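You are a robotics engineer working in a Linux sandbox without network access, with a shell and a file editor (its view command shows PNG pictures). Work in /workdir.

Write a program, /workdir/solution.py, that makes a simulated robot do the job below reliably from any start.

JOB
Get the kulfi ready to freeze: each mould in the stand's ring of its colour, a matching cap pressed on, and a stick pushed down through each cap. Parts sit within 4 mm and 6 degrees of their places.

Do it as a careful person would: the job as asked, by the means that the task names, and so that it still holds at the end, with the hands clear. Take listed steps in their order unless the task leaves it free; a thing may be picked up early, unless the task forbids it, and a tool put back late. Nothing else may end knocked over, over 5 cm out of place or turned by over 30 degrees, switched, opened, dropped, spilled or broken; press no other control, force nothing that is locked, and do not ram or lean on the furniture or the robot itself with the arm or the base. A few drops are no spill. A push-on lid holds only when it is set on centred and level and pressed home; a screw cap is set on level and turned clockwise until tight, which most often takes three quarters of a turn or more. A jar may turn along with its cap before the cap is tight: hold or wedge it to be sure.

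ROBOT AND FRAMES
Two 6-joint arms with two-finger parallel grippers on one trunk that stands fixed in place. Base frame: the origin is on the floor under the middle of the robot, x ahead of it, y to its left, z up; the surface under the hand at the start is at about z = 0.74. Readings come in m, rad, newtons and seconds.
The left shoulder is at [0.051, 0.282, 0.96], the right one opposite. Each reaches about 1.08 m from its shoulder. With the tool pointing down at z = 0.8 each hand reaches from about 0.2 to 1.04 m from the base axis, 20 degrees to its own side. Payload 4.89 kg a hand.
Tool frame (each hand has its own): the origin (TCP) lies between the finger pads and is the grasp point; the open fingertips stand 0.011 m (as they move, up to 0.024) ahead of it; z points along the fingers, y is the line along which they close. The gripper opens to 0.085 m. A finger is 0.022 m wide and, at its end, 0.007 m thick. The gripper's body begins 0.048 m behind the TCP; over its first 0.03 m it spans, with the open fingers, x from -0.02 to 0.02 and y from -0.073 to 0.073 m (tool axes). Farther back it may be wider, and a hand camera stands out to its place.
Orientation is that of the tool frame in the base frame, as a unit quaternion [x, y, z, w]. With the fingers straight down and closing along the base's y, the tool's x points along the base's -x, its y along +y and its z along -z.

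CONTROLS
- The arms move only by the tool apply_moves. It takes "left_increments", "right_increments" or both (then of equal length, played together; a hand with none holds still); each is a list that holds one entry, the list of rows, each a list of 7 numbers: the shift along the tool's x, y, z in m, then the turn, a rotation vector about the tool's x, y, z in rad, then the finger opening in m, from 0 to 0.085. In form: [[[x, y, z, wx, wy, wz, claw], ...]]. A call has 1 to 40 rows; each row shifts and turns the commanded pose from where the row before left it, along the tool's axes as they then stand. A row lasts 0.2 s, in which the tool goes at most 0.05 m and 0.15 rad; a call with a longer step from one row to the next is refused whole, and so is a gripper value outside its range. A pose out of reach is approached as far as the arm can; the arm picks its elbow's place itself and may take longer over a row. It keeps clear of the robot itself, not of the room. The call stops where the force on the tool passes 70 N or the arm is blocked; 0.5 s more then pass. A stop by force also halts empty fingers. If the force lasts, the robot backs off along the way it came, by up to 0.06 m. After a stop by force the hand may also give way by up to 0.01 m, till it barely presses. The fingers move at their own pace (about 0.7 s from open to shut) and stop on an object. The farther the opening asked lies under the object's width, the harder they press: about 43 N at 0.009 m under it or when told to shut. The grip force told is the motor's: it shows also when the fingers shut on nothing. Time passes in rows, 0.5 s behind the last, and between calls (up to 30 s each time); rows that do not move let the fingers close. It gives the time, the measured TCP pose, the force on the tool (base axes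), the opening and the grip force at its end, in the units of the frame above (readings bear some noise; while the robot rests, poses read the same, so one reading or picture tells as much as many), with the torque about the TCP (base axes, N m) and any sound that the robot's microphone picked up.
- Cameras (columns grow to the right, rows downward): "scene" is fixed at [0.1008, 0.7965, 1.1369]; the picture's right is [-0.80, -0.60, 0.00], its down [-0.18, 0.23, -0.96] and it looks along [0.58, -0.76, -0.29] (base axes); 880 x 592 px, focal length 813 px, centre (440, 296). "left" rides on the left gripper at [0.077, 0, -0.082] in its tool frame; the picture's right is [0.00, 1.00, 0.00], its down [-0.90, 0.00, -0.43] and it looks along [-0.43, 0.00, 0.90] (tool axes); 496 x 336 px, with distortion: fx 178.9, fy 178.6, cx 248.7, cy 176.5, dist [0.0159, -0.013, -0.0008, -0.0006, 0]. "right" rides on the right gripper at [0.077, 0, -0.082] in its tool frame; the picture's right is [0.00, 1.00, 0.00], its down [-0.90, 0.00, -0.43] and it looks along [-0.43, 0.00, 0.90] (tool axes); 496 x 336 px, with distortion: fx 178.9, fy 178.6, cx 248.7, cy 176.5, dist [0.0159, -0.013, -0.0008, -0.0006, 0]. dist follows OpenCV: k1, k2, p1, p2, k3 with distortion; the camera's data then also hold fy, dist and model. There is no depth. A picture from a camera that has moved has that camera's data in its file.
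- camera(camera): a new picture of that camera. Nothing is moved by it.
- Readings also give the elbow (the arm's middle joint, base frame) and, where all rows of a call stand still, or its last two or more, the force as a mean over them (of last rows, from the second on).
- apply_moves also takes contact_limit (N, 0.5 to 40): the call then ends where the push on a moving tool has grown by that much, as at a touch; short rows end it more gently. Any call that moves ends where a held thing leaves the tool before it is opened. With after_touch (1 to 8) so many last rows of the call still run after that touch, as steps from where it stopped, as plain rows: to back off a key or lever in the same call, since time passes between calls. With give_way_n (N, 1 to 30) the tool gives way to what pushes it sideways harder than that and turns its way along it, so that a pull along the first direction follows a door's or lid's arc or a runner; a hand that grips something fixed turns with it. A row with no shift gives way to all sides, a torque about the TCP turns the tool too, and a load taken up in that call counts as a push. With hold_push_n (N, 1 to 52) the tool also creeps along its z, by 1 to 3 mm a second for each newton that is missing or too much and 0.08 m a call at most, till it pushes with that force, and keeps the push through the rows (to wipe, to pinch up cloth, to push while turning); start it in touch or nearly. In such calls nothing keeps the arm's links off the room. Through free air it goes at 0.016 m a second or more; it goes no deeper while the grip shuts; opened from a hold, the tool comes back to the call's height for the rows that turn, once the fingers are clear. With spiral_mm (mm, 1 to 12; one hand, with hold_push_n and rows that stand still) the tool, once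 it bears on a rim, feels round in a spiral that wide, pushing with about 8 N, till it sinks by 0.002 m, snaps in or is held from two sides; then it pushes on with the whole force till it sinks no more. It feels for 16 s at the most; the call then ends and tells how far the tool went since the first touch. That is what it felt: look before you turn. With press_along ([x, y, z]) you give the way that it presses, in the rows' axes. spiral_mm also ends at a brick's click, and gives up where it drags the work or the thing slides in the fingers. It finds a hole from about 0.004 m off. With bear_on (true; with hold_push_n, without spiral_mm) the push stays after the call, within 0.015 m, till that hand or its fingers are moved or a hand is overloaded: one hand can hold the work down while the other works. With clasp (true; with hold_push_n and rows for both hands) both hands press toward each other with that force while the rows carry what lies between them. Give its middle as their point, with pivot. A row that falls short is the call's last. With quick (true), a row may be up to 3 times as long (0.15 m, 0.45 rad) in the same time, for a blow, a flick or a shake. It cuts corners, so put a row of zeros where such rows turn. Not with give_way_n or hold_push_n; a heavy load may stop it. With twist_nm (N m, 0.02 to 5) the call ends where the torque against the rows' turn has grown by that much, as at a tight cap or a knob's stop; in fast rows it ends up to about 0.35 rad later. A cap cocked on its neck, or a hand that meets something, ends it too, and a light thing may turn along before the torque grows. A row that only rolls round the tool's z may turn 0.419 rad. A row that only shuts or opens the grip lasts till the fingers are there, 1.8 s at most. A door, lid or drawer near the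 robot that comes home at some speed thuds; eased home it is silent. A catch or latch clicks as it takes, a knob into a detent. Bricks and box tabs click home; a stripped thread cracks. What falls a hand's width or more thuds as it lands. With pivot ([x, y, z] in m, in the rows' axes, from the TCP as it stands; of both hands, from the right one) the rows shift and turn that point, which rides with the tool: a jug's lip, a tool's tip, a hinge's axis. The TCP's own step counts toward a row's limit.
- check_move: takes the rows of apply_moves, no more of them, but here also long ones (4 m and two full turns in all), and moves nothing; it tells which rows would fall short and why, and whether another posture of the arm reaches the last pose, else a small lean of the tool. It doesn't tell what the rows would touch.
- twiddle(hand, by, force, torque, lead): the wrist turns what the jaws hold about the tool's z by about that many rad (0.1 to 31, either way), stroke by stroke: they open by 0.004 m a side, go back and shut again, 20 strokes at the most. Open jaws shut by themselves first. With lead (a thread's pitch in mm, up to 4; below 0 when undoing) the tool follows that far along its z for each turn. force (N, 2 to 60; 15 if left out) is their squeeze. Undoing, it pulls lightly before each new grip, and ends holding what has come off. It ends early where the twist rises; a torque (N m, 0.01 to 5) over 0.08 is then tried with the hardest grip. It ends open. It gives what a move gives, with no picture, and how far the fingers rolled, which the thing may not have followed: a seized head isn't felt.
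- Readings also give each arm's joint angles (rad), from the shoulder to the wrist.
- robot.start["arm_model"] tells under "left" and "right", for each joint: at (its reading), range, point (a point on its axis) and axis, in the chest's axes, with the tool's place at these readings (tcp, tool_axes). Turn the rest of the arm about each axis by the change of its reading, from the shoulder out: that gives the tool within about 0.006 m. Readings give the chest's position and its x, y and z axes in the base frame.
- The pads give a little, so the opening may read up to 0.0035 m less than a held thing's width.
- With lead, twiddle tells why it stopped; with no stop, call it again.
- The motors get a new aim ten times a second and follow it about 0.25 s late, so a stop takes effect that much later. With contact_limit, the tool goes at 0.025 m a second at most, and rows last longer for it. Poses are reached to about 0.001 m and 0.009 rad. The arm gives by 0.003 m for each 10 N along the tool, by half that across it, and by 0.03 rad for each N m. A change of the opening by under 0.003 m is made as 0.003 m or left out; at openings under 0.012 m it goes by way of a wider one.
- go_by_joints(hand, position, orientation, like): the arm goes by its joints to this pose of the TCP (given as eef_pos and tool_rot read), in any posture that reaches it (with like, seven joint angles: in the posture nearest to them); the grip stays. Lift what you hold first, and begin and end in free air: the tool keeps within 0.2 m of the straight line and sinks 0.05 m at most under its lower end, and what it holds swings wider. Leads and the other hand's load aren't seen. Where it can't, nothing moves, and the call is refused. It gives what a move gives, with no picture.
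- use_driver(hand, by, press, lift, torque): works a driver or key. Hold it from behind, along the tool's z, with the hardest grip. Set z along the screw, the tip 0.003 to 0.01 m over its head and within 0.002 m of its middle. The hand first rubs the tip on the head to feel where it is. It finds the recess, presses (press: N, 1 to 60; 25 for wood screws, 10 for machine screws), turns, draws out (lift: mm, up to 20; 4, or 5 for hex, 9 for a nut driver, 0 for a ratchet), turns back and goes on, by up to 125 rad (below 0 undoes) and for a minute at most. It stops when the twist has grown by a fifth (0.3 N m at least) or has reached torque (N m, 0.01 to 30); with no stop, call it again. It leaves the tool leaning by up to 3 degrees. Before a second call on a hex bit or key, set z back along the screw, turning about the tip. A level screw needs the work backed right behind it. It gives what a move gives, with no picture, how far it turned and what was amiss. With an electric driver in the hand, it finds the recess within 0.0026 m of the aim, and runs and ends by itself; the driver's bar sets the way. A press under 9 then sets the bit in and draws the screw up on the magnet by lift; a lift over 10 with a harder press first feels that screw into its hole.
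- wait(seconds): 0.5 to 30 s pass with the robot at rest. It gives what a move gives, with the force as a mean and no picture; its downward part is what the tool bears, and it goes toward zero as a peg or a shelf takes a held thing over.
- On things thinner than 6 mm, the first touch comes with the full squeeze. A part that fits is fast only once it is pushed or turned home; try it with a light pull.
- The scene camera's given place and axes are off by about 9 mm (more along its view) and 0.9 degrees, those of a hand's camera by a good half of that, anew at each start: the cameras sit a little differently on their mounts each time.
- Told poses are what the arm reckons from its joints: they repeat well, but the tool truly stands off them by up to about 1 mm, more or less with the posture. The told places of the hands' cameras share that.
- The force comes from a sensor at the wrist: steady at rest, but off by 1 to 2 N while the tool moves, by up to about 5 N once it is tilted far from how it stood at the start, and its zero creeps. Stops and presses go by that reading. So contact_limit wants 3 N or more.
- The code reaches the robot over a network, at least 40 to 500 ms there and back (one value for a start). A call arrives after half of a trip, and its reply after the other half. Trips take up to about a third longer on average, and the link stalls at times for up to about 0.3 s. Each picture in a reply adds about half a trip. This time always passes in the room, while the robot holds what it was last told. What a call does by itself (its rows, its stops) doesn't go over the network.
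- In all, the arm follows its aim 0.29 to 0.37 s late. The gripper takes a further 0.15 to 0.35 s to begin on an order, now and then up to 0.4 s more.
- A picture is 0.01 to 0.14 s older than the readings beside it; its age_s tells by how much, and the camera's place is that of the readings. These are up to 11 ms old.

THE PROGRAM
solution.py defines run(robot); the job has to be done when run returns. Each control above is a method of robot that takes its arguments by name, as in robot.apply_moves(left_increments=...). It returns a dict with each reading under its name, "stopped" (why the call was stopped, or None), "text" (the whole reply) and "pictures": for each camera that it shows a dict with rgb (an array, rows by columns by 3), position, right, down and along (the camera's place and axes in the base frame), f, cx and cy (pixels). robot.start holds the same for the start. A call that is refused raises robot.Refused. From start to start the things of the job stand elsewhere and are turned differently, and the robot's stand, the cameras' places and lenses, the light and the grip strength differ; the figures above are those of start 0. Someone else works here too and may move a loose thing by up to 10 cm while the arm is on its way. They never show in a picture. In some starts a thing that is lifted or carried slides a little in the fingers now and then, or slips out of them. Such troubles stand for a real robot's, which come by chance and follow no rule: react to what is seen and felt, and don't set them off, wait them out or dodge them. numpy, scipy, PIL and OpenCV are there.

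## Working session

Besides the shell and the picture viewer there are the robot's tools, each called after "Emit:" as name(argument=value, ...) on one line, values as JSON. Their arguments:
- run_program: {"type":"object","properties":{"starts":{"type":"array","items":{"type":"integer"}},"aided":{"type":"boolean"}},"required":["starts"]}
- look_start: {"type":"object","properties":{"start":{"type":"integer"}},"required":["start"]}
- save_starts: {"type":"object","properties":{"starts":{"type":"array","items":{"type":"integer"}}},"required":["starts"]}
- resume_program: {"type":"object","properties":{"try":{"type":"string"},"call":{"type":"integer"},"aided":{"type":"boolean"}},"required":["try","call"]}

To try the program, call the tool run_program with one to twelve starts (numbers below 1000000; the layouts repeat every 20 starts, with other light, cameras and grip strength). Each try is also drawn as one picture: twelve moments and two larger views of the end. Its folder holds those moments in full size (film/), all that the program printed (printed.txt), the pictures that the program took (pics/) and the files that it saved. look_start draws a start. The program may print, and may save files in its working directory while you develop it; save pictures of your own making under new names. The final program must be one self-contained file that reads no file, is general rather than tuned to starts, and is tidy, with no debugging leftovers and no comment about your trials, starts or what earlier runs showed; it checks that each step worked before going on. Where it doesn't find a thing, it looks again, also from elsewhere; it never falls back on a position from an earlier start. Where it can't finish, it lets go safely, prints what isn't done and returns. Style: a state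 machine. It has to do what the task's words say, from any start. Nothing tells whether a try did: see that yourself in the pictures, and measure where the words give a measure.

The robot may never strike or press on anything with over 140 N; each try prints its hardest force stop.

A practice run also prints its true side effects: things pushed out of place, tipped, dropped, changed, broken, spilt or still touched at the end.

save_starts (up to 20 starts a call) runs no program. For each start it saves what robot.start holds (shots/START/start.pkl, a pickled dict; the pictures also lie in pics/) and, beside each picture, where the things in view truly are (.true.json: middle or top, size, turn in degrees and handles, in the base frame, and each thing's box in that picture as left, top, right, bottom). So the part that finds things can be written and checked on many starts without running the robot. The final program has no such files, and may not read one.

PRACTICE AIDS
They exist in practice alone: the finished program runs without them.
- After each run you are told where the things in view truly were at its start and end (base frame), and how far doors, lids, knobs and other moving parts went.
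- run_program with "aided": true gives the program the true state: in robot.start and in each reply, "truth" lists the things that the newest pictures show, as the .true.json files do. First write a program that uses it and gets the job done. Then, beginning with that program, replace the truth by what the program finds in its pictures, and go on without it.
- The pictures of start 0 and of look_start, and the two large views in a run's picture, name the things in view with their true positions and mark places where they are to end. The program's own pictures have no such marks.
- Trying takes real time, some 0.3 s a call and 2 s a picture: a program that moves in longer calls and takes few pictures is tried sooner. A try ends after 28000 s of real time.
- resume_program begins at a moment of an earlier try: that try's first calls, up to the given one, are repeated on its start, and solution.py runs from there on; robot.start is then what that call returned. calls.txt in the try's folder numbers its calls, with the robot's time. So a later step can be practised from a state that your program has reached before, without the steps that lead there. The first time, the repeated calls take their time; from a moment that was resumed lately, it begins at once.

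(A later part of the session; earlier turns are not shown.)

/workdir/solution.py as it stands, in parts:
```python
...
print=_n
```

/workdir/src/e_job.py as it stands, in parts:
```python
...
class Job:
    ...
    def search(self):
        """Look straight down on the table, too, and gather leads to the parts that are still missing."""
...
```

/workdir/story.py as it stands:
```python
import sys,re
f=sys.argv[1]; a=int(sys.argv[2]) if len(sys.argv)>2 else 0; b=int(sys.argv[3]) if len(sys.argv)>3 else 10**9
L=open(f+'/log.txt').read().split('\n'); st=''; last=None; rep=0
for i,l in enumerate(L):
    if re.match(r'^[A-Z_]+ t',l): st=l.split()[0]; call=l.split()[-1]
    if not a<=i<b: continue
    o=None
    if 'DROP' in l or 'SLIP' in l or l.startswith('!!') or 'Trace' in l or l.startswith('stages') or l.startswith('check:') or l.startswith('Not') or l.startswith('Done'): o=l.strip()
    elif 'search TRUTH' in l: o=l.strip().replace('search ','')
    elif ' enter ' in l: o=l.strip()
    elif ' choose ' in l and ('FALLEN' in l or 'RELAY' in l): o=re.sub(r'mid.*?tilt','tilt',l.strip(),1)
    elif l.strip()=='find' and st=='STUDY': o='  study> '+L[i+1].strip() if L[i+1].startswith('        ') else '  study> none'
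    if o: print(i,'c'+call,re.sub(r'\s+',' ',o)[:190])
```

```bash
cd /workdir && sed -i "s/l.strip(),1)/l.strip(),count=1)/" story.py && python3 - <<'F'
s=open('/workdir/story.py').read()
s=s.replace("    if o: print(","    if o and (o.startswith('check:') or \"('drop')\" in o or o==last or o=='TRUTH'): continue\n    if o: last=o\n    if o: print(")
s=s.replace("elif ' enter ' in l: o=l.strip()","elif ' enter ' in l: o=l.strip() if 'cap' in l else '  enter'")
open('/workdir/story.py','w').write(s)
F
python3 story.py runs/016_start65 | cut -c1-170; python3 story.py runs/016_start69 | cut -c1-170
```

```text
276 c221 DROP pink cap at [ 0.7293 -0.2501 0.9257] None 444.1
312 c266 DROP green cap at [0.7248 0.0623 0.9257] None 514.4
465 c396 choose right green cap tilt 17 ring 1 lean 0.3 depth -0.003403 shut 0.004 RELAY back [-0.1948 -0.0301 0.9804]
474 c396 !! Setback('the green cap does not stand where it was seen')
508 c431 TRUTH green cap [0.837, -0.173, 0.755] 13;
516 c452  study> 0.88 green cap mid [0.757 0.033 0.754] axis [-0.01 0.05 -1. ] tilt 177 FALLEN
524 c452 enter green cap mid [0.758 0.033 0.751] axis [-0.07 -0.02 -1. ] tilt 176 FALLEN
527 c467 choose right green cap tilt 16 err [-0.2 0.2 -1.3] ttilt 13 ring 1 lean 0.15 depth -0.001662 shut 0.004 RELAY back [ 0.2005 -0.1575 0.967 ]
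604 c538 !! Setback('the green cap does not stand where it was seen')
646 c594  study> 0.84 green cap mid [0.757 0.033 0.754] axis [ 0.07 -0.04 1. ] tilt 5 FALLEN
655 c594 enter green cap mid [0.758 0.034 0.751] axis [-0.12 -0.02 -0.99] tilt 173 FALLEN
658 c607 choose right green cap tilt 173 FALLEN ring 1 lean -2.35 depth 0.006 shut 0.042 RELAY back [-0.4596 -0.4345 0.7746]
678 c622  study> 1.10 green cap mid [0.484 0.009 0.756] axis [0.14 0.01 0.99] tilt 8 FALLEN
684 c622 enter green cap mid [0.484 0.009 0.755] axis [-0.27 -0.14 -0.95] tilt 162 FALLEN
687 c634 choose right green cap tilt 162 FALLEN ring 1 lean -2.35 depth 0.006 shut 0.042 RELAY back [-0.415 -0.2105 0.8851]
707 c646  study> 1.10 green cap mid [0.484 0.02 0.755] axis [-0.12 0.02 -0.99] tilt 173 FALLEN
713 c646 enter green cap mid [0.484 0.02 0.752] axis [-0.14 -0.08 -0.99] tilt 171 FALLEN
716 c659 choose right green cap tilt 171 FALLEN ring 1 lean -2.35 depth 0.006 shut 0.042 RELAY back [-0.5159 -0.2781 0.8102]
736 c672  study> 1.08 green cap mid [0.488 0.017 0.756] axis [-0.16 -0. -0.99] tilt 171 FALLEN
742 c672 enter green cap mid [0.489 0.017 0.755] axis [-0.36 -0.04 -0.93] tilt 159 FALLEN
745 c685 choose right green cap tilt 159 FALLEN ring 1 lean -2.35 depth 0.006 shut 0.042 RELAY back [-0.4049 -0.0466 0.9132]
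765 c698  study> 1.09 green cap mid [0.485 0.029 0.755] axis [0.07 0.02 1. ] tilt 4 FALLEN
771 c698 enter green cap mid [0.485 0.029 0.752] axis [-0.07 -0.1 -0.99] tilt 173 FALLEN
774 c710 choose right green cap tilt 173 FALLEN ring 1 lean -2.35 depth 0.006 shut 0.042 RELAY back [-0.362 -0.5045 0.7839]
794 c723  study> 1.06 green cap mid [0.483 0.011 0.755] axis [-0.17 0.03 -0.98] tilt 170 FALLEN
800 c723 enter green cap mid [0.483 0.012 0.754] axis [-0.37 0.07 -0.93] tilt 158 FALLEN
803 c735 choose left green cap tilt 158 FALLEN ring 1 lean -2.35 depth 0.006 shut 0.042 RELAY back [-0.3861 0.0705 0.9198]
823 c751  study> 1.12 green cap mid [0.486 0.082 0.755] axis [0.11 0.01 0.99] tilt 6 FALLEN
829 c751 enter green cap mid [0.487 0.084 0.751] axis [-0.07 -0.08 -0.99] tilt 174 FALLEN
832 c763 choose right green cap tilt 174 FALLEN ring 1 lean -2.35 depth 0.006 shut 0.042 RELAY back [-0.4381 -0.4566 0.7744]
852 c780  study> 1.09 green cap mid [0.491 0.015 0.755] axis [ 0.11 -0.05 0.99] tilt 7 FALLEN
858 c780 enter green cap mid [0.491 0.015 0.755] axis [-0.31 -0.07 -0.95] tilt 161 FALLEN
861 c792 choose right green cap tilt 161 FALLEN ring 1 lean -2.35 depth 0.006 shut 0.042 RELAY back [-0.4376 -0.1009 0.8935]
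881 c804  study> 1.11 green cap mid [0.478 0.005 0.755] axis [ 0.09 0.07 -0.99] tilt 173 FALLEN
887 c804 enter green cap mid [0.477 0.005 0.751] axis [-0. -0.05 -1. ] tilt 177 FALLEN
890 c817 choose left green cap tilt 177 FALLEN ring 1 lean 2.35 depth 0.006 shut 0.042 RELAY back [ 0.1443 -0.6641 0.7336]
910 c832  study> 1.06 green cap mid [0.486 0.011 0.755] axis [-0.13 0.05 -0.99] tilt 172 FALLEN
916 c832 enter green cap mid [0.486 0.011 0.754] axis [-0.28 0.18 -0.94] tilt 161 FALLEN
919 c844 choose left green cap tilt 161 FALLEN ring 1 lean -2.35 depth 0.006 shut 0.042 RELAY back [-0.3705 0.2391 0.8975]
939 c857  study> 1.12 green cap mid [0.484 0.08 0.755] axis [ 0.15 -0.05 0.99] tilt 9 FALLEN
945 c857 enter green cap mid [0.485 0.082 0.752] axis [-0.19 -0.04 -0.98] tilt 169 FALLEN
948 c870 choose right green cap tilt 169 FALLEN ring 1 lean -2.35 depth 0.006 shut 0.042 RELAY back [-0.5495 -0.126 0.8259]
968 c885  study> 1.09 green cap mid [0.491 0.015 0.756] axis [ 0.04 -0. 1. ] tilt 2 FALLEN
974 c885 enter green cap mid [0.491 0.015 0.752] axis [-0.1 -0.07 -0.99] tilt 173 FALLEN
977 c898 choose right green cap tilt 173 FALLEN ring 1 lean -2.35 depth 0.006 shut 0.042 RELAY back [-0.496 -0.3758 0.7827]
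997 c911  study> 1.09 green cap mid [0.487 0.012 0.755] axis [ 0.07 -0.09 0.99] tilt 7 FALLEN
1003 c911 enter green cap mid [0.486 0.013 0.752] axis [-0.04 -0.06 -1. ] tilt 176 FALLEN
1077 c1002 DROP stick at [0.6764 0.1076 1.0325] thud 2164
1118 c1037 TRUTH stick [0.656, 0.056, 0.743] 90;
1126 c1058  study> 1.11 stick mid [0.656 0.057 0.745] axis [ 0.97 -0.24 -0.02] tilt 91 FALLEN err [-0.1 0.5 2.5] ttilt 90
1132 c1058  enter
1135 c1070 choose right stick tilt 89 FALLEN err [-0.1 0.5 2.5] ttilt 90 ring 0 lean 0.75 depth 0.01 shut 0 back [-0.6981 0.1761 0.694 ]
1145 c1079 DROP stick at [0.5998 0.0688 1.0448] None 2338
1185 c1114 TRUTH stick [0.647, 0.06, 0.743] 90;
1193 c1132  study> 0.35 stick mid [ 0.311 -0.298 0.747] axis [0.03 1. 0.06] tilt 87 FALLEN
1199 c1132  enter
1202 c1146 choose right stick tilt 87 FALLEN ring 0 lean 0.75 depth 0.01 shut 0 back [0.0213 0.6899 0.7236]
1209 c1146 !! Setback('the fingers did not close on the stick')
1242 c1176 TRUTH stick [0.647, 0.06, 0.743] 90;
1250 c1196  study> 1.05 stick mid [0.646 0.06 0.748] axis [ 0.88 -0.47 0.05] tilt 87 FALLEN err [-1.3 -0.4 5.4] ttilt 90
1256 c1196  enter
1259 c1209 choose right stick tilt 93 FALLEN err [-1.3 -0.4 5.4] ttilt 90 ring 0 lean 0.75 depth 0.01 shut 0 back [-0.7588 0.2057 0.618 ]
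1266 c1209 !! Setback('the fingers did not close on the stick')
1299 c1240 TRUTH stick [0.648, 0.064, 0.743] 90;
1307 c1258  study> 1.08 stick mid [0.647 0.063 0.746] axis [ 0.89 -0.46 0.03] tilt 88 FALLEN err [-0.6 -0.7 3.1] ttilt 90
1313 c1258  enter
1316 c1271 choose right stick tilt 92 FALLEN err [-0.6 -0.7 3.1] ttilt 90 ring 0 lean 0.75 depth 0.01 shut 0 back [-0.5858 0.4998 0.6379]
1323 c1271 !! Setback('the fingers did not close on the stick')
1356 c1305 TRUTH stick [0.649, 0.066, 0.743] 90;
1364 c1325  study> 1.07 stick mid [0.648 0.065 0.747] axis [-0.89 0.45 -0.05] tilt 93 FALLEN err [-0.7 -1.4 3.7] ttilt 90
1370 c1325  enter
1373 c1338 choose right stick tilt 93 FALLEN err [-0.7 -1.4 3.7] ttilt 90 ring 0 lean 0.75 depth 0.01 shut 0 back [-0.7619 0.186 0.6204]
1380 c1338 !! Setback('the fingers did not close on the stick')
1407 c1370 TRUTH stick [0.651, 0.07, 0.743] 90;
1543 c1484 Not done: green ring 2 has no cap
1544 c1484 stages [3, 1, 3, 3, 3, 3] {(0, 0): 0, (0, 3): 0, (0, 1): 0, (0, 4): 0, (0, 2): 0, (0, 5): 0, (1, 2): 0, (1, 3): 1, (1, 4): 3, (1, 5): 0, (1, 0): 1, (1, 1): 16,
48 c60 DROP pink mould at [0.6218 0.2367 0.9893] None 114.2
101 c106  study> 1.79 pink mould mid [0.638 0.184 0.834] axis [-0.39 0.9 0.19] tilt 79 FALLEN
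103 c106  enter
106 c120 choose left pink mould tilt 79 FALLEN ring 3 lean 0.75 depth 0.008 shut 0.038 back [-0.0698 0.6128 0.7871]
113 c120 !! Setback('the fingers did not close on the pink mould')
141 c148 !! Setback('the pink mould does not stand where it was seen')
178 c178 TRUTH pink mould [0.627, 0.21, 0.833] 81;
186 c198  study> 1.51 pink mould mid [0.628 0.2 0.841] axis [-0.21 0.98 -0.06] tilt 94 FALLEN err [0.6 -10.2 7.8] ttilt 81
189 c198  enter
192 c210 choose left pink mould tilt 94 FALLEN err [0.6 -10.2 7.8] ttilt 81 ring 3 lean 0.85 depth 0.008 shut 0.038 back [0.0417 0.7304 0.6818]
199 c210 !! Setback('the fingers did not close on the pink mould')
227 c243 !! Setback('the pink mould does not stand where it was seen')
265 c278 TRUTH pink mould [0.628, 0.21, 0.833] 81;
273 c300  study> 1.53 pink mould mid [0.63 0.201 0.837] axis [-0. 0.98 -0.21] tilt 102 FALLEN err [2.1 -8.8 4.1] ttilt 81
275 c300  enter
278 c312 choose left pink mould tilt 102 FALLEN err [2.1 -8.8 4.1] ttilt 81 ring 0 lean -1.57 depth 0.05 shut 0.026 RELAY back [-0.0001 0.2116 0.9774]
298 c325  study> 1.20 pink mould mid [0.374 0.059 0.757] axis [ 0.17 -0.96 0.23] tilt 77 FALLEN err [0.0 -0.4 -0.1] ttilt 78
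300 c325  enter
303 c338 choose left pink mould tilt 77 FALLEN err [0.0 -0.4 -0.1] ttilt 78 ring 0 lean 0.4 depth 0.008 shut 0.038 back [ 0.1403 -0.7942 0.5912]
316 c346 DROP pink mould at [0.5877 0.2094 0.9893] None 714.2
353 c354 !! Setback('the stand is not to be seen')
397 c417  study> 2.32 pink mould mid [0.595 0.204 0.867] axis [-0.04 0. 1. ] tilt 2 FALLEN err [1.6 0.6 -0.4] ttilt 0
399 c417  enter
402 c430 choose left pink mould tilt 2 FALLEN err [1.6 0.6 -0.4] ttilt 0 ring 0 lean 0 depth 0.008 shut 0.038 back [-0.0358 0.0019 0.9994]
614 c592 DROP green cap at [0.6267 0.1314 0.8872] None 1189
712 c674 DROP pink cap at [0.6773 0.1795 0.9248] None 1345
755 c705 TRUTH pink cap [0.661, 0.201, 0.839] 120;
763 c726  study> 0.56 pink cap mid [0.66 0.197 0.841] axis [ 0.17 0.85 -0.5 ] tilt 120 FALLEN err [-0.2 -0.6 -0.0] ttilt 120
771 c726 enter pink cap mid [0.661 0.197 0.84 ] axis [ 0.15 0.86 -0.49] tilt 119 FALLEN err [0.5 -0.3 -0.6] ttilt 120
774 c739 choose right pink cap tilt 119 FALLEN err [0.5 -0.3 -0.6] ttilt 120 ring 0 lean 2.35 depth 0.006 shut 0.042 RELAY back [-0.046 -0.2584 0.9649]
794 c757  study> 0.63 pink cap mid [ 0.419 -0.053 0.764] axis [ 0.01 1. -0.01] tilt 91 FALLEN err [-1.5 -0.9 -0.3] ttilt 90
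800 c757 enter pink cap mid [ 0.42 -0.053 0.763] axis [ 0.01 1. -0. ] tilt 90 FALLEN err [-1.1 -0.9 -0.6] ttilt 90
803 c770 choose left pink cap tilt 90 FALLEN err [-1.1 -0.9 -0.6] ttilt 90 ring 0 lean -0.75 depth 0.006 shut 0.042 RELAY back [0.0057 0.7327 0.6806]
867 c823 DROP pink cap at [0.6105 0.2144 0.9249] None 1666
918 c886  study> 1.19 pink cap mid [0.613 0.21 0.848] axis [-0.05 0.06 -1. ] tilt 176 FALLEN
925 c886 enter pink cap mid [0.612 0.21 0.849] axis [ 0.14 -0.08 0.99] tilt 10 FALLEN
928 c902 choose left pink cap tilt 10 FALLEN ring 0 lean 0 depth -0 shut 0.004 RELAY back [ 0.1449 -0.0796 0.9862]
1013 c968 choose right orange cap tilt 16 ring 5 lean 0.3 depth -0.003403 shut 0.004 RELAY back [-0.0418 -0.0197 0.9989]
1114 c1073 DROP stick at [0.6267 0.1333 0.9618] None 2148
1175 c1124 DROP stick at [0.5777 0.2287 1.0197] None 2256
1229 c1170 DROP stick at [0.6103 0.1373 1.0311] None 2358
1265 c1207 TRUTH stick [0.511, 0.22, 0.787] 137;
1280 c1242 DROP stick at [0.6082 0.1594 1.0316] None 2496
1322 c1274 TRUTH stick [0.511, 0.22, 0.787] 137; stick [0.575, 0.195, 0.821] 90;
1330 c1296  study> 0.69 stick mid [0.569 0.195 0.817] axis [ 0.94 0.34 -0.02] tilt 91 FALLEN err [-6.0 -0.2 -4.1] ttilt 90
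1336 c1296  enter
1339 c1308 choose left stick tilt 89 FALLEN err [-6.0 -0.2 -4.1] ttilt 90 ring 0 lean 0.75 depth 0.01 shut 0 back [-0.6141 -0.4089 0.675 ]
1360 c1319 !! Setback('the stick missed the hole in the cap')
1386 c1339 !! Setback('the stick does not stand where it was seen')
1413 c1371 TRUTH stick [0.511, 0.22, 0.787] 137;
1421 c1391 !! Setback('the stick does not stand where it was seen')
1448 c1418 TRUTH stick [0.511, 0.22, 0.787] 137;
1456 c1439 !! Setback('the stick does not stand where it was seen')
1489 c1468 TRUTH stick [0.511, 0.22, 0.787] 137;
1497 c1489  study> 0.29 stick mid [0.505 0.602 0.8 ] axis [0.23 0.23 0.95] tilt 19 FALLEN
1510 c1503  study> 0.66 stick mid [0.502 0.455 0.752] axis [ 0.03 1. -0.02] tilt 91 FALLEN
1516 c1503  enter
1537 c1527 Not done: green ring 2 has no stick
1538 c1527 stages [3, 2, 3, 3, 3, 3] {(0, 3): 6, (0, 0): 3, (0, 1): 0, (0, 4): 0, (0, 2): 0, (0, 5): 0, (1, 4): 1, (1, 1): 0, (1, 0): 5, (1, 2): 0, (1, 3): 2, (1, 5): 1, 
```

```bash
cd /workdir && python3 story.py runs/016_start71 | grep -v " enter$" | cut -c1-150 | sed 's/FALLEN//; s/ depth / d/; s/shut //' 
```

```text
108 c100 DROP green mould at [0.7359 0.3558 0.9896] None 216.1
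156 c127 TRUTH green mould [0.766, 0.386, 0.833] 82;
164 c144  study> 2.11 green mould mid [0.769 0.389 0.832] axis [-0.37 -0.73 -0.58] tilt 125  err [2.7 3.1 -0.5] ttilt 82
174 c156  study> 0.62 orange mould mid [0.791 0.458 0.795] axis [-0.13 0.29 0.95] tilt 19  err [5.6 -10.8 0.2] ttilt 0
180 c169 choose left orange mould tilt 19  err [5.6 -10.8 0.2] ttilt 0 ring 5 lean 0 d0.008 0.038 back [-0.1339 0.2935 0.9465]
197 c178 !! Setback('the orange mould did not come to rest in its ring')
204 c181 !! Setback('the held orange mould is not to be seen')
215 c186 !! Setback('the orange mould did not come to rest in its ring')
251 c204  study> 0.70 orange mould mid [0.79 0.469 0.794] axis [-0.11 -0.04 0.99] tilt 7  err [4.0 1.6 -0.5] ttilt 0
257 c216 choose left green mould tilt 125  err [-1.3 5.1 -0.5] ttilt 83 ring 1 lean -2 d0.05 0.026 RELAY back [ 0.1326 -0.2571 0.9572]
268 c224 DROP green mould at [0.7008 0.3 0.9464] None 511.1
288 c231 !! Setback('the green mould does not stand where it was seen')
325 c259 TRUTH green mould [0.686, 0.353, 0.832] 81;
333 c276  study> 0.74 green mould mid [0.687 0.353 0.831] axis [0.9 0.42 0.13] tilt 82  err [1.5 0.2 -0.7] ttilt 81
338 c288 choose left green mould tilt 82  err [1.5 0.2 -0.7] ttilt 81 ring 1 lean 1.57 d0.05 0.026 RELAY back [-0.1202 -0.0569 0.9911]
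358 c301  study> 1.25 green mould mid [0.501 0.058 0.757] axis [ 0.01 -0.98 0.21] tilt 78  err [-0.5 -0.4 -0.2] ttilt 78
363 c313 choose left green mould tilt 78  err [-0.5 -0.4 -0.2] ttilt 78 ring 1 lean 0.75 d0.008 0.038 back [ 0.0069 -0.5713 0.8207]
579 c476 SLIP from [0.6785 0.0081 0.9252] at [0.7343 0.2612 0.9251] to [0.7518 0.3447 0.9252] thud 1077
581 c476 !! Setback('the part slipped out of the left hand')
718 c578 !! Setback('the pink cap does not stand where it was seen')
760 c626  study> 1.07 pink cap mid [0.737 0.163 0.755] axis [-0.1 0.1 -0.99] tilt 172 
768 c626 enter pink cap mid [0.738 0.163 0.755] axis [-0.24 0.2 -0.95] tilt 162 
771 c639 choose left pink cap tilt 162  ring 0 lean -2.35 d0.006 0.042 RELAY back [-0.4502 0.1301 0.8834]
791 c652  study> 1.11 pink cap mid [0.486 0.086 0.755] axis [0.08 0.05 1. ] tilt 5 
797 c652 enter pink cap mid [0.487 0.087 0.755] axis [-0.29 -0.04 -0.95] tilt 163 
800 c664 choose right pink cap tilt 163  ring 0 lean -2.35 d0.006 0.042 RELAY back [-0.4656 -0.0657 0.8825]
820 c679  study> 1.11 pink cap mid [0.492 0.023 0.756] axis [-0.09 0.05 -1. ] tilt 174 
826 c679 enter pink cap mid [0.493 0.024 0.756] axis [-0.28 0.16 -0.95] tilt 161 
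829 c691 choose left pink cap tilt 161  ring 0 lean -2.35 d0.006 0.042 RELAY back [-0.3836 0.2228 0.8962]
849 c707  study> 1.10 pink cap mid [0.491 0.081 0.755] axis [-0.15 -0.04 -0.99] tilt 171  err [-0.9 0.1 1.6] ttilt 180
855 c707 enter pink cap mid [0.492 0.082 0.754] axis [-0.33 0.02 -0.94] tilt 161  err [-0.6 0.8 0.3] ttilt 180
858 c719 choose left pink cap tilt 161  err [-0.6 0.8 0.3] ttilt 180 ring 0 lean -2.35 d0.006 0.042 RELAY back [-0.4402 0.0261 0.8975]
878 c732  study> 1.09 pink cap mid [0.494 0.075 0.756] axis [-0.12 0.03 -0.99] tilt 173 
884 c732 enter pink cap mid [0.495 0.076 0.754] axis [-0.31 0.09 -0.95] tilt 161 
887 c745 choose left pink cap tilt 161  ring 0 lean -2.35 d0.006 0.042 RELAY back [-0.4292 0.1317 0.8936]
907 c757  study> 1.10 pink cap mid [0.493 0.084 0.755] axis [ 0.11 -0. 0.99] tilt 6  err [0.3 -0.2 9.1] ttilt 180
913 c757 enter pink cap mid [0.494 0.085 0.754] axis [-0.32 0.03 -0.95] tilt 162  err [-0.4 1.0 -0.0] ttilt 180
916 c769 choose left pink cap tilt 162  err [-0.4 1.0 -0.0] ttilt 180 ring 0 lean -2.35 d0.006 0.042 RELAY back [-0.4498 0.0453 0.892 
936 c784  study> 1.09 pink cap mid [0.493 0.078 0.755] axis [-0.14 0.02 -0.99] tilt 172  err [-0.7 0.3 1.5] ttilt 180
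942 c784 enter pink cap mid [0.494 0.079 0.755] axis [-0.26 0.23 -0.94] tilt 160  err [-0.2 1.5 1.5] ttilt 180
945 c796 choose left pink cap tilt 160  err [-0.2 1.5 1.5] ttilt 180 ring 0 lean -2.35 d0.006 0.042 RELAY back [-0.3193 0.2853 0.9037]
965 c809  study> 1.06 pink cap mid [0.491 0.082 0.756] axis [ 0.14 -0.02 0.99] tilt 8  err [-0.4 0.3 9.4] ttilt 180
971 c809 enter pink cap mid [0.492 0.083 0.755] axis [-0.32 0.1 -0.94] tilt 160  err [-1.3 1.3 1.1] ttilt 180
974 c821 choose left pink cap tilt 160  err [-1.3 1.3 1.1] ttilt 180 ring 0 lean -2.35 d0.006 0.042 RELAY back [-0.4155 0.1307 0.9001]
994 c834  study> 1.10 pink cap mid [0.488 0.083 0.756] axis [0.1 0. 1. ] tilt 6 
1000 c834 enter pink cap mid [0.489 0.084 0.754] axis [-0.33 0.05 -0.94] tilt 161 
1003 c846 choose left pink cap tilt 161  ring 0 lean -2.35 d0.006 0.042 RELAY back [-0.4354 0.0617 0.8981]
1023 c859  study> 1.11 pink cap mid [0.491 0.08 0.755] axis [0.09 0.03 1. ] tilt 5  err [-0.5 0.5 8.9] ttilt 180
1029 c859 enter pink cap mid [0.493 0.081 0.753] axis [-0.33 0.01 -0.95] tilt 161  err [-0.6 1.2 -0.1] ttilt 180
1032 c871 choose left pink cap tilt 161  err [-0.6 1.2 -0.1] ttilt 180 ring 0 lean -2.35 d0.006 0.042 RELAY back [-0.4431 0.0112 0.896
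1043 c879 DROP pink cap at [0.491 0.04 0.8446] None 2096
1081 c908 TRUTH pink cap [0.427, 0.124, 0.75] 180;
1093 c926 !! Setback('the pink cap does not stand where it was seen')
1127 c955 TRUTH pink cap [0.427, 0.124, 0.75] 180;
1135 c973  study> 1.05 pink cap mid [0.427 0.125 0.755] axis [0.12 0. 0.99] tilt 7  err [0.1 0.6 8.9] ttilt 180
1141 c973 enter pink cap mid [0.427 0.125 0.755] axis [-0.32 0.1 -0.94] tilt 160  err [-1.2 1.6 1.7] ttilt 180
1164 c1005 TRUTH pink cap [0.427, 0.124, 0.75] 180;
1186 c1035 DROP stick at [0.6557 0.3061 1.0049] thud 2419
1228 c1063 TRUTH stick [0.696, 0.239, 0.743] 90; pink cap [0.427, 0.124, 0.75] 180;
1236 c1081  study> 1.09 stick mid [0.695 0.238 0.744] axis [ 0.99 -0.13 -0.01] tilt 91  err [-1.2 -0.9 1.3] ttilt 90
1245 c1093 choose right stick tilt 89  err [-1.2 -0.9 1.3] ttilt 90 ring 2 lean 0.75 d0.01 0 back [-0.7411 -0.0774 0.6669]
1252 c1093 !! Setback('the fingers did not close on the stick')
1285 c1127 TRUTH stick [0.697, 0.245, 0.743] 90; pink cap [0.427, 0.124, 0.75] 180;
1293 c1145  study> 1.08 stick mid [0.696 0.244 0.744] axis [ 0.99 -0.14 -0. ] tilt 90  err [-1.2 -0.5 1.3] ttilt 90
1302 c1158 choose right stick tilt 90  err [-1.2 -0.5 1.3] ttilt 90 ring 2 lean 0.75 d0.01 0 back [-0.7228 0.099 0.6839]
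1370 c1215 DROP stick at [0.7458 0.2065 1.0322] None 2884
1411 c1246 TRUTH stick [0.681, 0.188, 0.743] 90; pink cap [0.427, 0.124, 0.75] 180;
1419 c1266  study> 1.12 stick mid [0.68 0.186 0.744] axis [-0.7 -0.71 0.01] tilt 90  err [-1.0 -1.7 1.1] ttilt 90
1428 c1279 choose left stick tilt 90  err [-1.0 -1.7 1.1] ttilt 90 ring 3 lean 0.75 d0.01 0 back [-0.5119 -0.5151 0.6874]
1467 c1309 DROP stick at [0.6868 0.2778 1.0317] None 3120
1509 c1340 TRUTH stick [0.62, 0.245, 0.743] 90; pink cap [0.427, 0.124, 0.75] 180;
1517 c1361  study> 1.09 stick mid [0.617 0.246 0.746] axis [ 0.47 -0.88 0.01] tilt 89  err [-3.2 1.1 2.6] ttilt 90
1526 c1374 choose left stick tilt 89  err [-3.2 1.1 2.6] ttilt 90 ring 5 lean 0.75 d0.01 0 back [ 0.3416 -0.6369 0.6911]
1599 c1429 Not done: pink ring 1 has no cap
1600 c1429 stages [1, 3, 3, 3, 3, 3] {(0, 0): 0, (0, 3): 0, (0, 1): 5, (0, 5): 5, (0, 4): 1, (0, 2): 0, (1, 2): 0, (1, 5): 0, (1, 0): 16, (1, 1): 0, (
```

```bash
cd /workdir && python3 story.py runs/016_start66 | grep -v " enter$" | cut -c1-140 | sed 's/FALLEN//; s/ depth / d/; s/shut //' | head -90
```

```text
77 c75 SLIP from [0.5468 0.3194 0.8456] at [0.5475 0.3192 0.8969] to [0.5468 0.3194 0.9894] None 174.2
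79 c75 !! Setback('the part slipped out of the left hand')
414 c331 SLIP from [ 0.6095 -0.0073 0.7833] at [ 0.6085 -0.0005 0.9085] to [ 0.6099 -0.0012 0.9257] thud 776.9
416 c331 !! Setback('the part slipped out of the right hand')
451 c369 DROP orange cap at [0.5989 0.0689 0.9257] None 854.9
479 c403 choose right green cap tilt 4 ring 4 lean 0.3 d-0.003403 0.004 RELAY back [-0.236 -0.0899 0.9676]
522 c434 DROP green cap at [0.5382 0.0786 0.9083] None 1009
572 c474 choose right orange cap tilt 2 err [-1.2 0.5 0.6] ttilt 0 ring 2 lean 0.3 d-0.003403 0.004 RELAY back [ 0.0858 -0.2885 0.
703 c583 DROP stick at [0.5078 0.1743 0.9769] None 1353
757 c623 SLIP from [ 0.6888 -0.1584 1.0311] at [0.5623 0.0382 1.0301] to [0.5219 0.1009 1.0311] thud 1458
759 c623 !! Setback('the part slipped out of the right hand')
800 c651 TRUTH stick [0.562, 0.007, 0.743] 90;
808 c668  study> 1.10 stick mid [0.559 0.008 0.744] axis [ 0.93 -0.37 -0.01] tilt 91  err [-2.7 1.0 0.6] ttilt 90
817 c680 choose right stick tilt 89  err [-2.7 1.0 0.6] ttilt 90 ring 1 lean 0.75 d0.01 0 back [-0.7984 -0.0467 0.6002]
824 c680 !! Setback('the fingers did not close on the stick')
857 c709 TRUTH stick [0.562, 0.007, 0.743] 90;
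865 c727  study> 1.05 stick mid [0.557 0.009 0.745] axis [-0.92 0.38 0.02] tilt 89  err [-5.3 1.5 1.7] ttilt 90
874 c740 choose right stick tilt 89  err [-5.3 1.5 1.7] ttilt 90 ring 1 lean 0.75 d0.01 0 back [-0.7947 -0.0381 0.6058]
881 c740 !! Setback('the fingers did not close on the stick')
914 c772 TRUTH stick [0.562, 0.007, 0.743] 90;
922 c791  study> 1.05 stick mid [0.554 0.01 0.746] axis [ 0.93 -0.37 0.03] tilt 88  err [-8.4 3.5 2.6] ttilt 90
930 c803 choose right stick tilt 88  err [-8.4 3.5 2.6] ttilt 90 ring 1 lean 0.75 d0.01 0 back [ 0.6624 -0.2641 0.701 ]
937 c803 !! Setback('the fingers did not close on the stick')
970 c834 TRUTH stick [0.562, 0.007, 0.743] 90;
978 c852  study> 1.05 stick mid [0.554 0.011 0.745] axis [ 0.93 -0.37 0.03] tilt 88  err [-8.4 3.6 2.3] ttilt 90
987 c865 choose right stick tilt 88  err [-8.4 3.6 2.3] ttilt 90 ring 1 lean 0.75 d0.01 0 back [ 0.66 -0.2629 0.7038]
994 c865 !! Setback('the fingers did not close on the stick')
1027 c897 TRUTH stick [0.562, 0.007, 0.743] 90;
1035 c915  study> 1.05 stick mid [0.553 0.011 0.745] axis [ 0.93 -0.37 0.04] tilt 88  err [-8.6 3.7 2.1] ttilt 90
1043 c927 choose left stick tilt 88  err [-8.6 3.7 2.1] ttilt 90 ring 0 lean 1.15 d0.01 0 RELAY back [ 0.3482 -0.1405 0.9268
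1050 c927 !! Setback('the fingers did not close on the stick')
1083 c957 TRUTH stick [0.562, 0.007, 0.743] 90;
1091 c976  study> 1.04 stick mid [0.553 0.011 0.745] axis [ 0.93 -0.37 0.03] tilt 88  err [-8.9 3.9 2.5] ttilt 90
1099 c988 choose left stick tilt 88  err [-8.9 3.9 2.5] ttilt 90 ring 0 lean 1.15 d0.03 0 RELAY back [ 0.3517 -0.1419 0.9253
1119 c1002  study> 1.14 stick mid [0.38 0.039 0.744] axis [0. 1. 0.01] tilt 90  err [-0.2 0.7 0.9] ttilt 90
1128 c1014 choose left stick tilt 90  err [-0.2 0.7 0.9] ttilt 90 ring 5 lean 0.75 d0.01 0 back [-0.0009 -0.7367 0.6762]
1136 c1014 SLIP from [ 0.3803 -0.0238 0.7686] at [ 0.3795 -0.0241 0.7939] to [ 0.3803 -0.0238 0.8486] None 2572
1138 c1014 !! Setback('the part slipped out of the left hand')
1171 c1045 TRUTH stick [0.38, 0.038, 0.743] 90;
1179 c1064  study> 1.15 stick mid [0.38 0.039 0.744] axis [0.01 1. 0.01] tilt 89  err [-0.2 0.8 1.2] ttilt 90
1188 c1076 choose right stick tilt 89  err [-0.2 0.8 1.2] ttilt 90 ring 1 lean 0.75 d0.01 0 back [0.0054 0.7219 0.692 ]
1198 c1088 DROP stick at [0.4213 0.0788 1.045 ] None 2760
1240 c1123 TRUTH stick [0.444, 0.185, 0.743] 90;
1248 c1141  study> 1.08 stick mid [0.444 0.186 0.746] axis [-0.01 -1. -0.04] tilt 92  err [-0.4 0.7 3.3] ttilt 90
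1257 c1155 choose left stick tilt 92  err [-0.4 0.7 3.3] ttilt 90 ring 5 lean 0.75 d0.01 0 back [-0.3517 -0.748 0.5629]
1264 c1155 !! Setback('the fingers did not close on the stick')
1297 c1186 TRUTH stick [0.444, 0.185, 0.743] 90;
1305 c1208  study> 1.08 stick mid [0.443 0.186 0.747] axis [0.02 1. 0.03] tilt 88  err [-0.6 0.7 4.1] ttilt 90
1314 c1220 choose left stick tilt 92  err [-0.6 0.7 4.1] ttilt 90 ring 5 lean 0.75 d0.01 0 back [-0.356 -0.7406 0.5699]
1321 c1220 !! Setback('the fingers did not close on the stick')
1354 c1253 TRUTH stick [0.444, 0.185, 0.743] 90;
1362 c1275  study> 1.08 stick mid [0.443 0.186 0.747] axis [0.01 1. 0.03] tilt 88  err [-0.7 1.0 4.1] ttilt 90
1370 c1289 choose right stick tilt 88  err [-0.7 1.0 4.1] ttilt 90 ring 0 lean 1.15 d0.03 0 RELAY back [-0.233 0.3827 0.894 
1377 c1289 !! Setback('the fingers did not close on the stick')
1410 c1326 TRUTH stick [0.44, 0.185, 0.743] 90;
1418 c1346  study> 1.07 stick mid [0.44 0.187 0.746] axis [-0.04 -1. -0.02] tilt 91  err [-0.2 1.7 2.6] ttilt 90
1427 c1358 choose right stick tilt 89  err [-0.2 1.7 2.6] ttilt 90 ring 0 lean 1.15 d0.05 0 RELAY back [-0.2199 0.4042 0.887
1434 c1358 !! Setback('the fingers did not close on the stick')
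1467 c1394 TRUTH stick [0.448, 0.185, 0.743] 90;
1475 c1415  study> 0.45 stick mid [ 0.69 -0.197 0.816] axis [-0.02 -0.01 1. ] tilt 1  err [1.3 -3.2 6.4] ttilt 0
1508 c1441 !! Setback('the stick missed the hole in the cap')
1563 c1479 !! Setback('the stick does not stand where it was seen')
1590 c1506 TRUTH stick [0.448, 0.185, 0.743] 90;
1598 c1526 !! Setback('the stick does not stand where it was seen')
1625 c1552 TRUTH stick [0.448, 0.185, 0.743] 90;
1633 c1574 !! Setback('the stick does not stand where it was seen')
1660 c1599 TRUTH stick [0.448, 0.185, 0.743] 90;
1668 c1620 !! Setback('the stick does not stand where it was seen')
1695 c1646 TRUTH stick [0.448, 0.185, 0.743] 90;
1703 c1664 !! Setback('the stick does not stand where it was seen')
1730 c1692 TRUTH stick [0.448, 0.185, 0.743] 90;
1738 c1713 !! Setback('the stick does not stand where it was seen')
1765 c1740 TRUTH stick [0.448, 0.185, 0.743] 90;
1773 c1762 !! Setback('the stick does not stand where it was seen')
1800 c1788 TRUTH stick [0.448, 0.185, 0.743] 90;
1820 c1820 Not done: pink ring 1 has no stick
1821 c1820 stages [2, 3, 3, 3, 3, 3] {(0, 3): 0, (0, 0): 1, (0, 2): 0, (0, 5): 0, (0, 1): 0, (0, 4): 0, (1, 5): 0, (1, 0): 0, (1, 1): 0, (1,
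```

```bash
cd /workdir && for s in 60 64 65 66 69 70 71; do python3 - $s <<'F'
import sys,re
L=open('/workdir/runs/016_start%s/log.txt'%sys.argv[1]).read().split('\n')
for i,l in enumerate(L):
    if ' choose ' in l and 'stick' in l and 'FALLEN' in l:
        m=re.search(r'choose (\w+).*axis (\[.*?\]) tilt (\d+) FALLEN (err \[.*?\])?.*lean (\S+) depth (\S+).*back (\[.*\])',l)
        import numpy as np
        v=lambda s:np.array([float(x) for x in s.strip('[]').split()])
        ax,b=v(m[2]),v(m[7]); y=np.cross(ax,b); y/=np.linalg.norm(y)
        f=[x for x in L[i+1:i+12] if 'feel' in x or 'grip' in x][2:4]
        print(sys.argv[1],i,m[1][0],'tilt',m[3],m[4],m[5],m[6],'roll %.0f'%np.degrees(np.arcsin(y[2])),re.sub(r'\s+',' ',' '.join(f)).replace('feel','')[:120])
F
done; grep -A22 IndexError runs/016_start70/log.txt | cut -c1-160 | head -24
```

```text
60 1167 r tilt 85 None -1.15 0.05 roll -45   True [0.4786 0.422 0.7677] left [-2.0 0.8 5.6] F [1.2 0.7 2.7] grip 0 0 33.3
60 1307 l tilt 90 err [-1.7 -1.1 2.1] 1.15 0.01 roll 0   True [0.6166 0.0119 0.7667] left [0.8 -1.1 4.2] F [-2.7 0.2 -0.1] grip 0 0.0059 39.6
60 1336 l tilt 90 err [-0.7 -1.6 1.5] 0.75 0.01 roll 0   True [ 0.4142 -0.0151 0.7646] left [0.3 -1.0 4.9] F [-2.9 -0.4 -0.6] grip 0 0.0059 39.8
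60 1426 r tilt 90 err [6.9 -1.4 6.3] 0.75 0.01 roll 15   False [0.5133 0.1531 0.8454] left [-0.7 -0.9 0.2] F [ 0.8 -0.3 3.2] grip 0 0 33
60 1497 r tilt 96 err [-3.6 0.5 -3.1] 0.75 0.01 roll 0   False [0.504 0.1671 0.8293] left [2.0 -0.3 -0.3] F [ 1.3 -0.7 2.9] grip 0 0.0059 39.4
60 1611 r tilt 90 err [-0.1 -1.9 1.4] 0.75 0.01 roll 15   True [0.5196 0.1018 0.7668] left [-2.8 -4.0 7.3] F [1.9 0. 3.7] grip 0 0 31
60 1682 r tilt 14 err [13.9 -2.3 -7.1] 0.75 0.01 roll 14   False [ 0.6908 -0.1794 0.863 ] left [-1.0 0.8 -0.1] F [2.8 0.8 3.7] grip 0 0 32.9
60 1766 r tilt 90 err [-0.3 -1.0 -0.4] 0.75 0.01 roll 15   True [0.6304 0.0432 0.7669] left [1.3 2.6 10.0] F [4.9 0.2 4.6] grip 0 0 31.3
60 1823 r tilt 89 err [-1.0 -0.1 0.3] 0.75 0.01 roll 15   True [0.5229 0.1074 0.767 ] left [-1.1 -4.0 8.3] F [ 2.4 -0.9 5.2] grip 0 0 30.8
60 1880 r tilt 89 err [-1.0 -0.6 1.2] 0.75 0.01 roll 0   True [0.6306 0.0435 0.7644] left [2.2 -0.6 3.7] F [4.4 0. 5. ] grip 0 0.0059 39.6
64 1092 l tilt 85 err [-0.4 0.4 2.3] 0.75 0.01 roll -15   True [0.6231 0.0089 0.7747] left [-1.3 1.8 4.8] F [2.9 1.1 2.4] grip 0 0.0058 42.6
64 1273 l tilt 90 err [1.0 1.2 0.8] 1.15 0.075 roll 0   True [0.7351 0.1726 0.7658] left [0.0 -0.7 4.7] F [ 0.6 -1.5 -0.3] grip 0 0.0061 43
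64 1302 l tilt 89 err [-1.2 -0.3 2.1] 0.75 0.01 roll 0   True [ 0.3791 -0.0098 0.7641] left [0.2 -0.5 2.4] F [1.5 2.8 2.8] grip 0 0.0061 43.4
65 1135 r tilt 89 err [-0.1 0.5 2.5] 0.75 0.01 roll -0   True [0.5956 0.072 0.765 ] left [-1.3 0.6 3.2] F [-2.2 -0.1 1.9] grip 0 0.0059 41.5
65 1202 r tilt 87 None 0.75 0.01 roll -0   False [ 0.3126 -0.2366 0.7666] left [-1.3 1.0 0.4] F [-1.5 -0.7 0.5] grip 0 0 34.6
65 1259 r tilt 93 err [-1.3 -0.4 5.4] 0.75 0.01 roll 15   True [0.5856 0.0845 0.7668] left [-3.7 -2.0 7.1] F [-2.4 -0.8 2.3] grip 0 0 32.8
65 1316 r tilt 92 err [-0.6 -0.7 3.1] 0.75 0.01 roll -15   True [0.594 0.0978 0.7673] left [1.1 2.6 8.3] F [-2.4 -0.4 1.7] grip 0 0 33.2
65 1373 r tilt 93 err [-0.7 -1.4 3.7] 0.75 0.01 roll 15   True [0.5876 0.0875 0.7669] left [-3.7 -2.7 8.7] F [-2.5 -0.7 1.9] grip 0 0 32.6
66 817 r tilt 89 err [-2.7 1.0 0.6] 0.75 0.01 roll 30   True [0.4971 0.0199 0.768 ] left [-0.2 -3.7 10.3] F [-0.6 -0.1 0.8] grip 0 0 35.5
66 874 r tilt 89 err [-5.3 1.5 1.7] 0.75 0.01 roll 30   True [0.4949 0.0216 0.7682] left [-0.9 -2.2 9.0] F [-1.1 -0.4 1.1] grip 0 0 35.7
66 930 r tilt 88 err [-8.4 3.5 2.6] 0.75 0.01 roll -0   True [ 0.6122 -0.0126 0.7726] left [2.9 -1.3 10.1] F [-1.8 3.5 -0.6] grip 0 0 34.5
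66 987 r tilt 88 err [-8.4 3.6 2.3] 0.75 0.01 roll -0   True [ 0.6108 -0.012 0.7728] left [-0.5 0.6 10.4] F [-1.2 3.7 -0.8] grip 0 0 34.8
66 1043 l tilt 88 err [-8.6 3.7 2.1] 1.15 0.01 roll -0   True [ 0.6016 -0.0089 0.7743] left [1.8 -1.4 10.1] F [ 1. -0.2 -0.4] grip 0 0 35.3
66 1099 l tilt 88 err [-8.9 3.9 2.5] 1.15 0.03 roll -0   True [ 0.5823 -0.0011 0.7664] left [1.0 -1.4 2.7] F [ 0. -0.3 -0.8] grip 0 0.0061 42.6
66 1128 l tilt 90 err [-0.2 0.7 0.9] 0.75 0.01 roll -0   True [ 0.3796 -0.024 0.7644] left [-0.9 -0.4 5.8] F [ 1. -0.2 0.4] grip 0 0.0061 43.4
66 1188 r tilt 89 err [-0.2 0.8 1.2] 0.75 0.01 roll 0   True [0.3807 0.1013 0.7647] left [1.6 0.2 4.4] F [-2.2 -0.5 4.9] grip 0 0.0061 42.2
66 1257 l tilt 92 err [-0.4 0.7 3.3] 0.75 0.01 roll -30   True [0.4272 0.1216 0.7673] left [-8.9 -2.2 10.1] F [ 0.2 -0.5 0.8] grip 0 0 35.5
66 1314 l tilt 92 err [-0.6 0.7 4.1] 0.75 0.01 roll -30   True [0.4313 0.123 0.7676] left [-2.0 -0.4 9.0] F [ 0.5 -0.1 1.4] grip 0 0 35.5
66 1370 r tilt 88 err [-0.7 1.0 4.1] 1.15 0.03 roll 15   True [0.4394 0.2172 0.7689] left [-0.3 -1.6 4.2] F [-2.2 -0.3 4.1] grip 0 0 34
66 1427 r tilt 89 err [-0.2 1.7 2.6] 1.15 0.05 roll 15   True [0.435 0.1994 0.7689] left [-1.7 1.6 6.5] F [-2.7 -0.6 4.3] grip 0 0 35.2
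69 1339 l tilt 89 err [-6.0 -0.2 -4.1] 0.75 0.01 roll 15   False [0.5115 0.1704 0.832 ] left [2.3 -0.3 -1.0] F [-1.4 -2.1 0. ] grip 0 0.0061 35.1
70 835 l tilt 90 None 0.75 0.01 roll -0   True [0.2058 0.6422 0.7645] left [-0.2 -0.4 5.8] F [-0.7 0.9 1.9] grip 0 0 35.3
71 1245 r tilt 89 err [-1.2 -0.9 1.3] 0.75 0.01 roll 15   True [0.6325 0.2405 0.7674] left [0.1 -3.0 7.6] F [2. 1.5 4. ] grip 0 0 27.8
71 1302 r tilt 90 err [-1.2 -0.5 1.3] 0.75 0.01 roll 0   True [0.634 0.2529 0.7648] left [2.5 0.3 5.1] F [2.8 0.7 4. ] grip 0 0.0061 36.2
71 1428 l tilt 90 err [-1.0 -1.7 1.1] 0.75 0.01 roll -0   True [0.6354 0.1419 0.7644] left [-2.6 -1.7 4.6] F [-0.3 0.4 1.3] grip 0 0.0061 35.8
71 1526 l tilt 89 err [-3.2 1.1 2.6] 0.75 0.01 roll 0   True [0.6451 0.1911 0.7641] left [-1.5 0.7 2.5] F [1. 1. 3.4] grip 0 0.0061 36.5
!! IndexError('list index out of range')
a)
  File "solution.py", line 1567, in search
    found = hunt.find(self.stand.centre[:2] - [0.36, 0.6], self.stand.centre[:2] + [0.3, 0.55])
  File "solution.py", line 1811, in g
    r = f(*a, **k); s = say(r, *a)
  File "solution.py", line 725, in find
    for rating, middle, axis in sorted(self.fits(low, high), key=lambda fit: -fit[0]):
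                                       ~~~~~~~~~^^^^^^^^^^^
  File "solution.py", line 833, in fits
    volume = self.volume(grid, heights) - self.before.volume(grid, heights)
                                          ~~~~~~~~~~~~~~~~~~^^^^^^^^^^^^^^^
  File "solution.py", line 717, in volume
    seen = self.visible(index, pixels, z)
  File "solution.py", line 708, in visible
    return cv2.remap(self.tops[index], pixels, None, cv2.INTER_NEAREST, borderValue=9) < heights + 0.002
                     ~~~~~~~~~^^^^^^^
IndexError: list index out of range

stages [2, 2, 3, 3, 3, 2] {(0, 0): 0, (0, 2): 0, (0, 4): 4, (0, 1): 0, (0, 3): 0, (0, 5): 0, (1, 2): 0, (1, 0): 1, (1, 4): 0, (1, 1): 0, (1, 3): 0, (1, 5): 0, (
real 2226 cpu 336.7 MB 652
```

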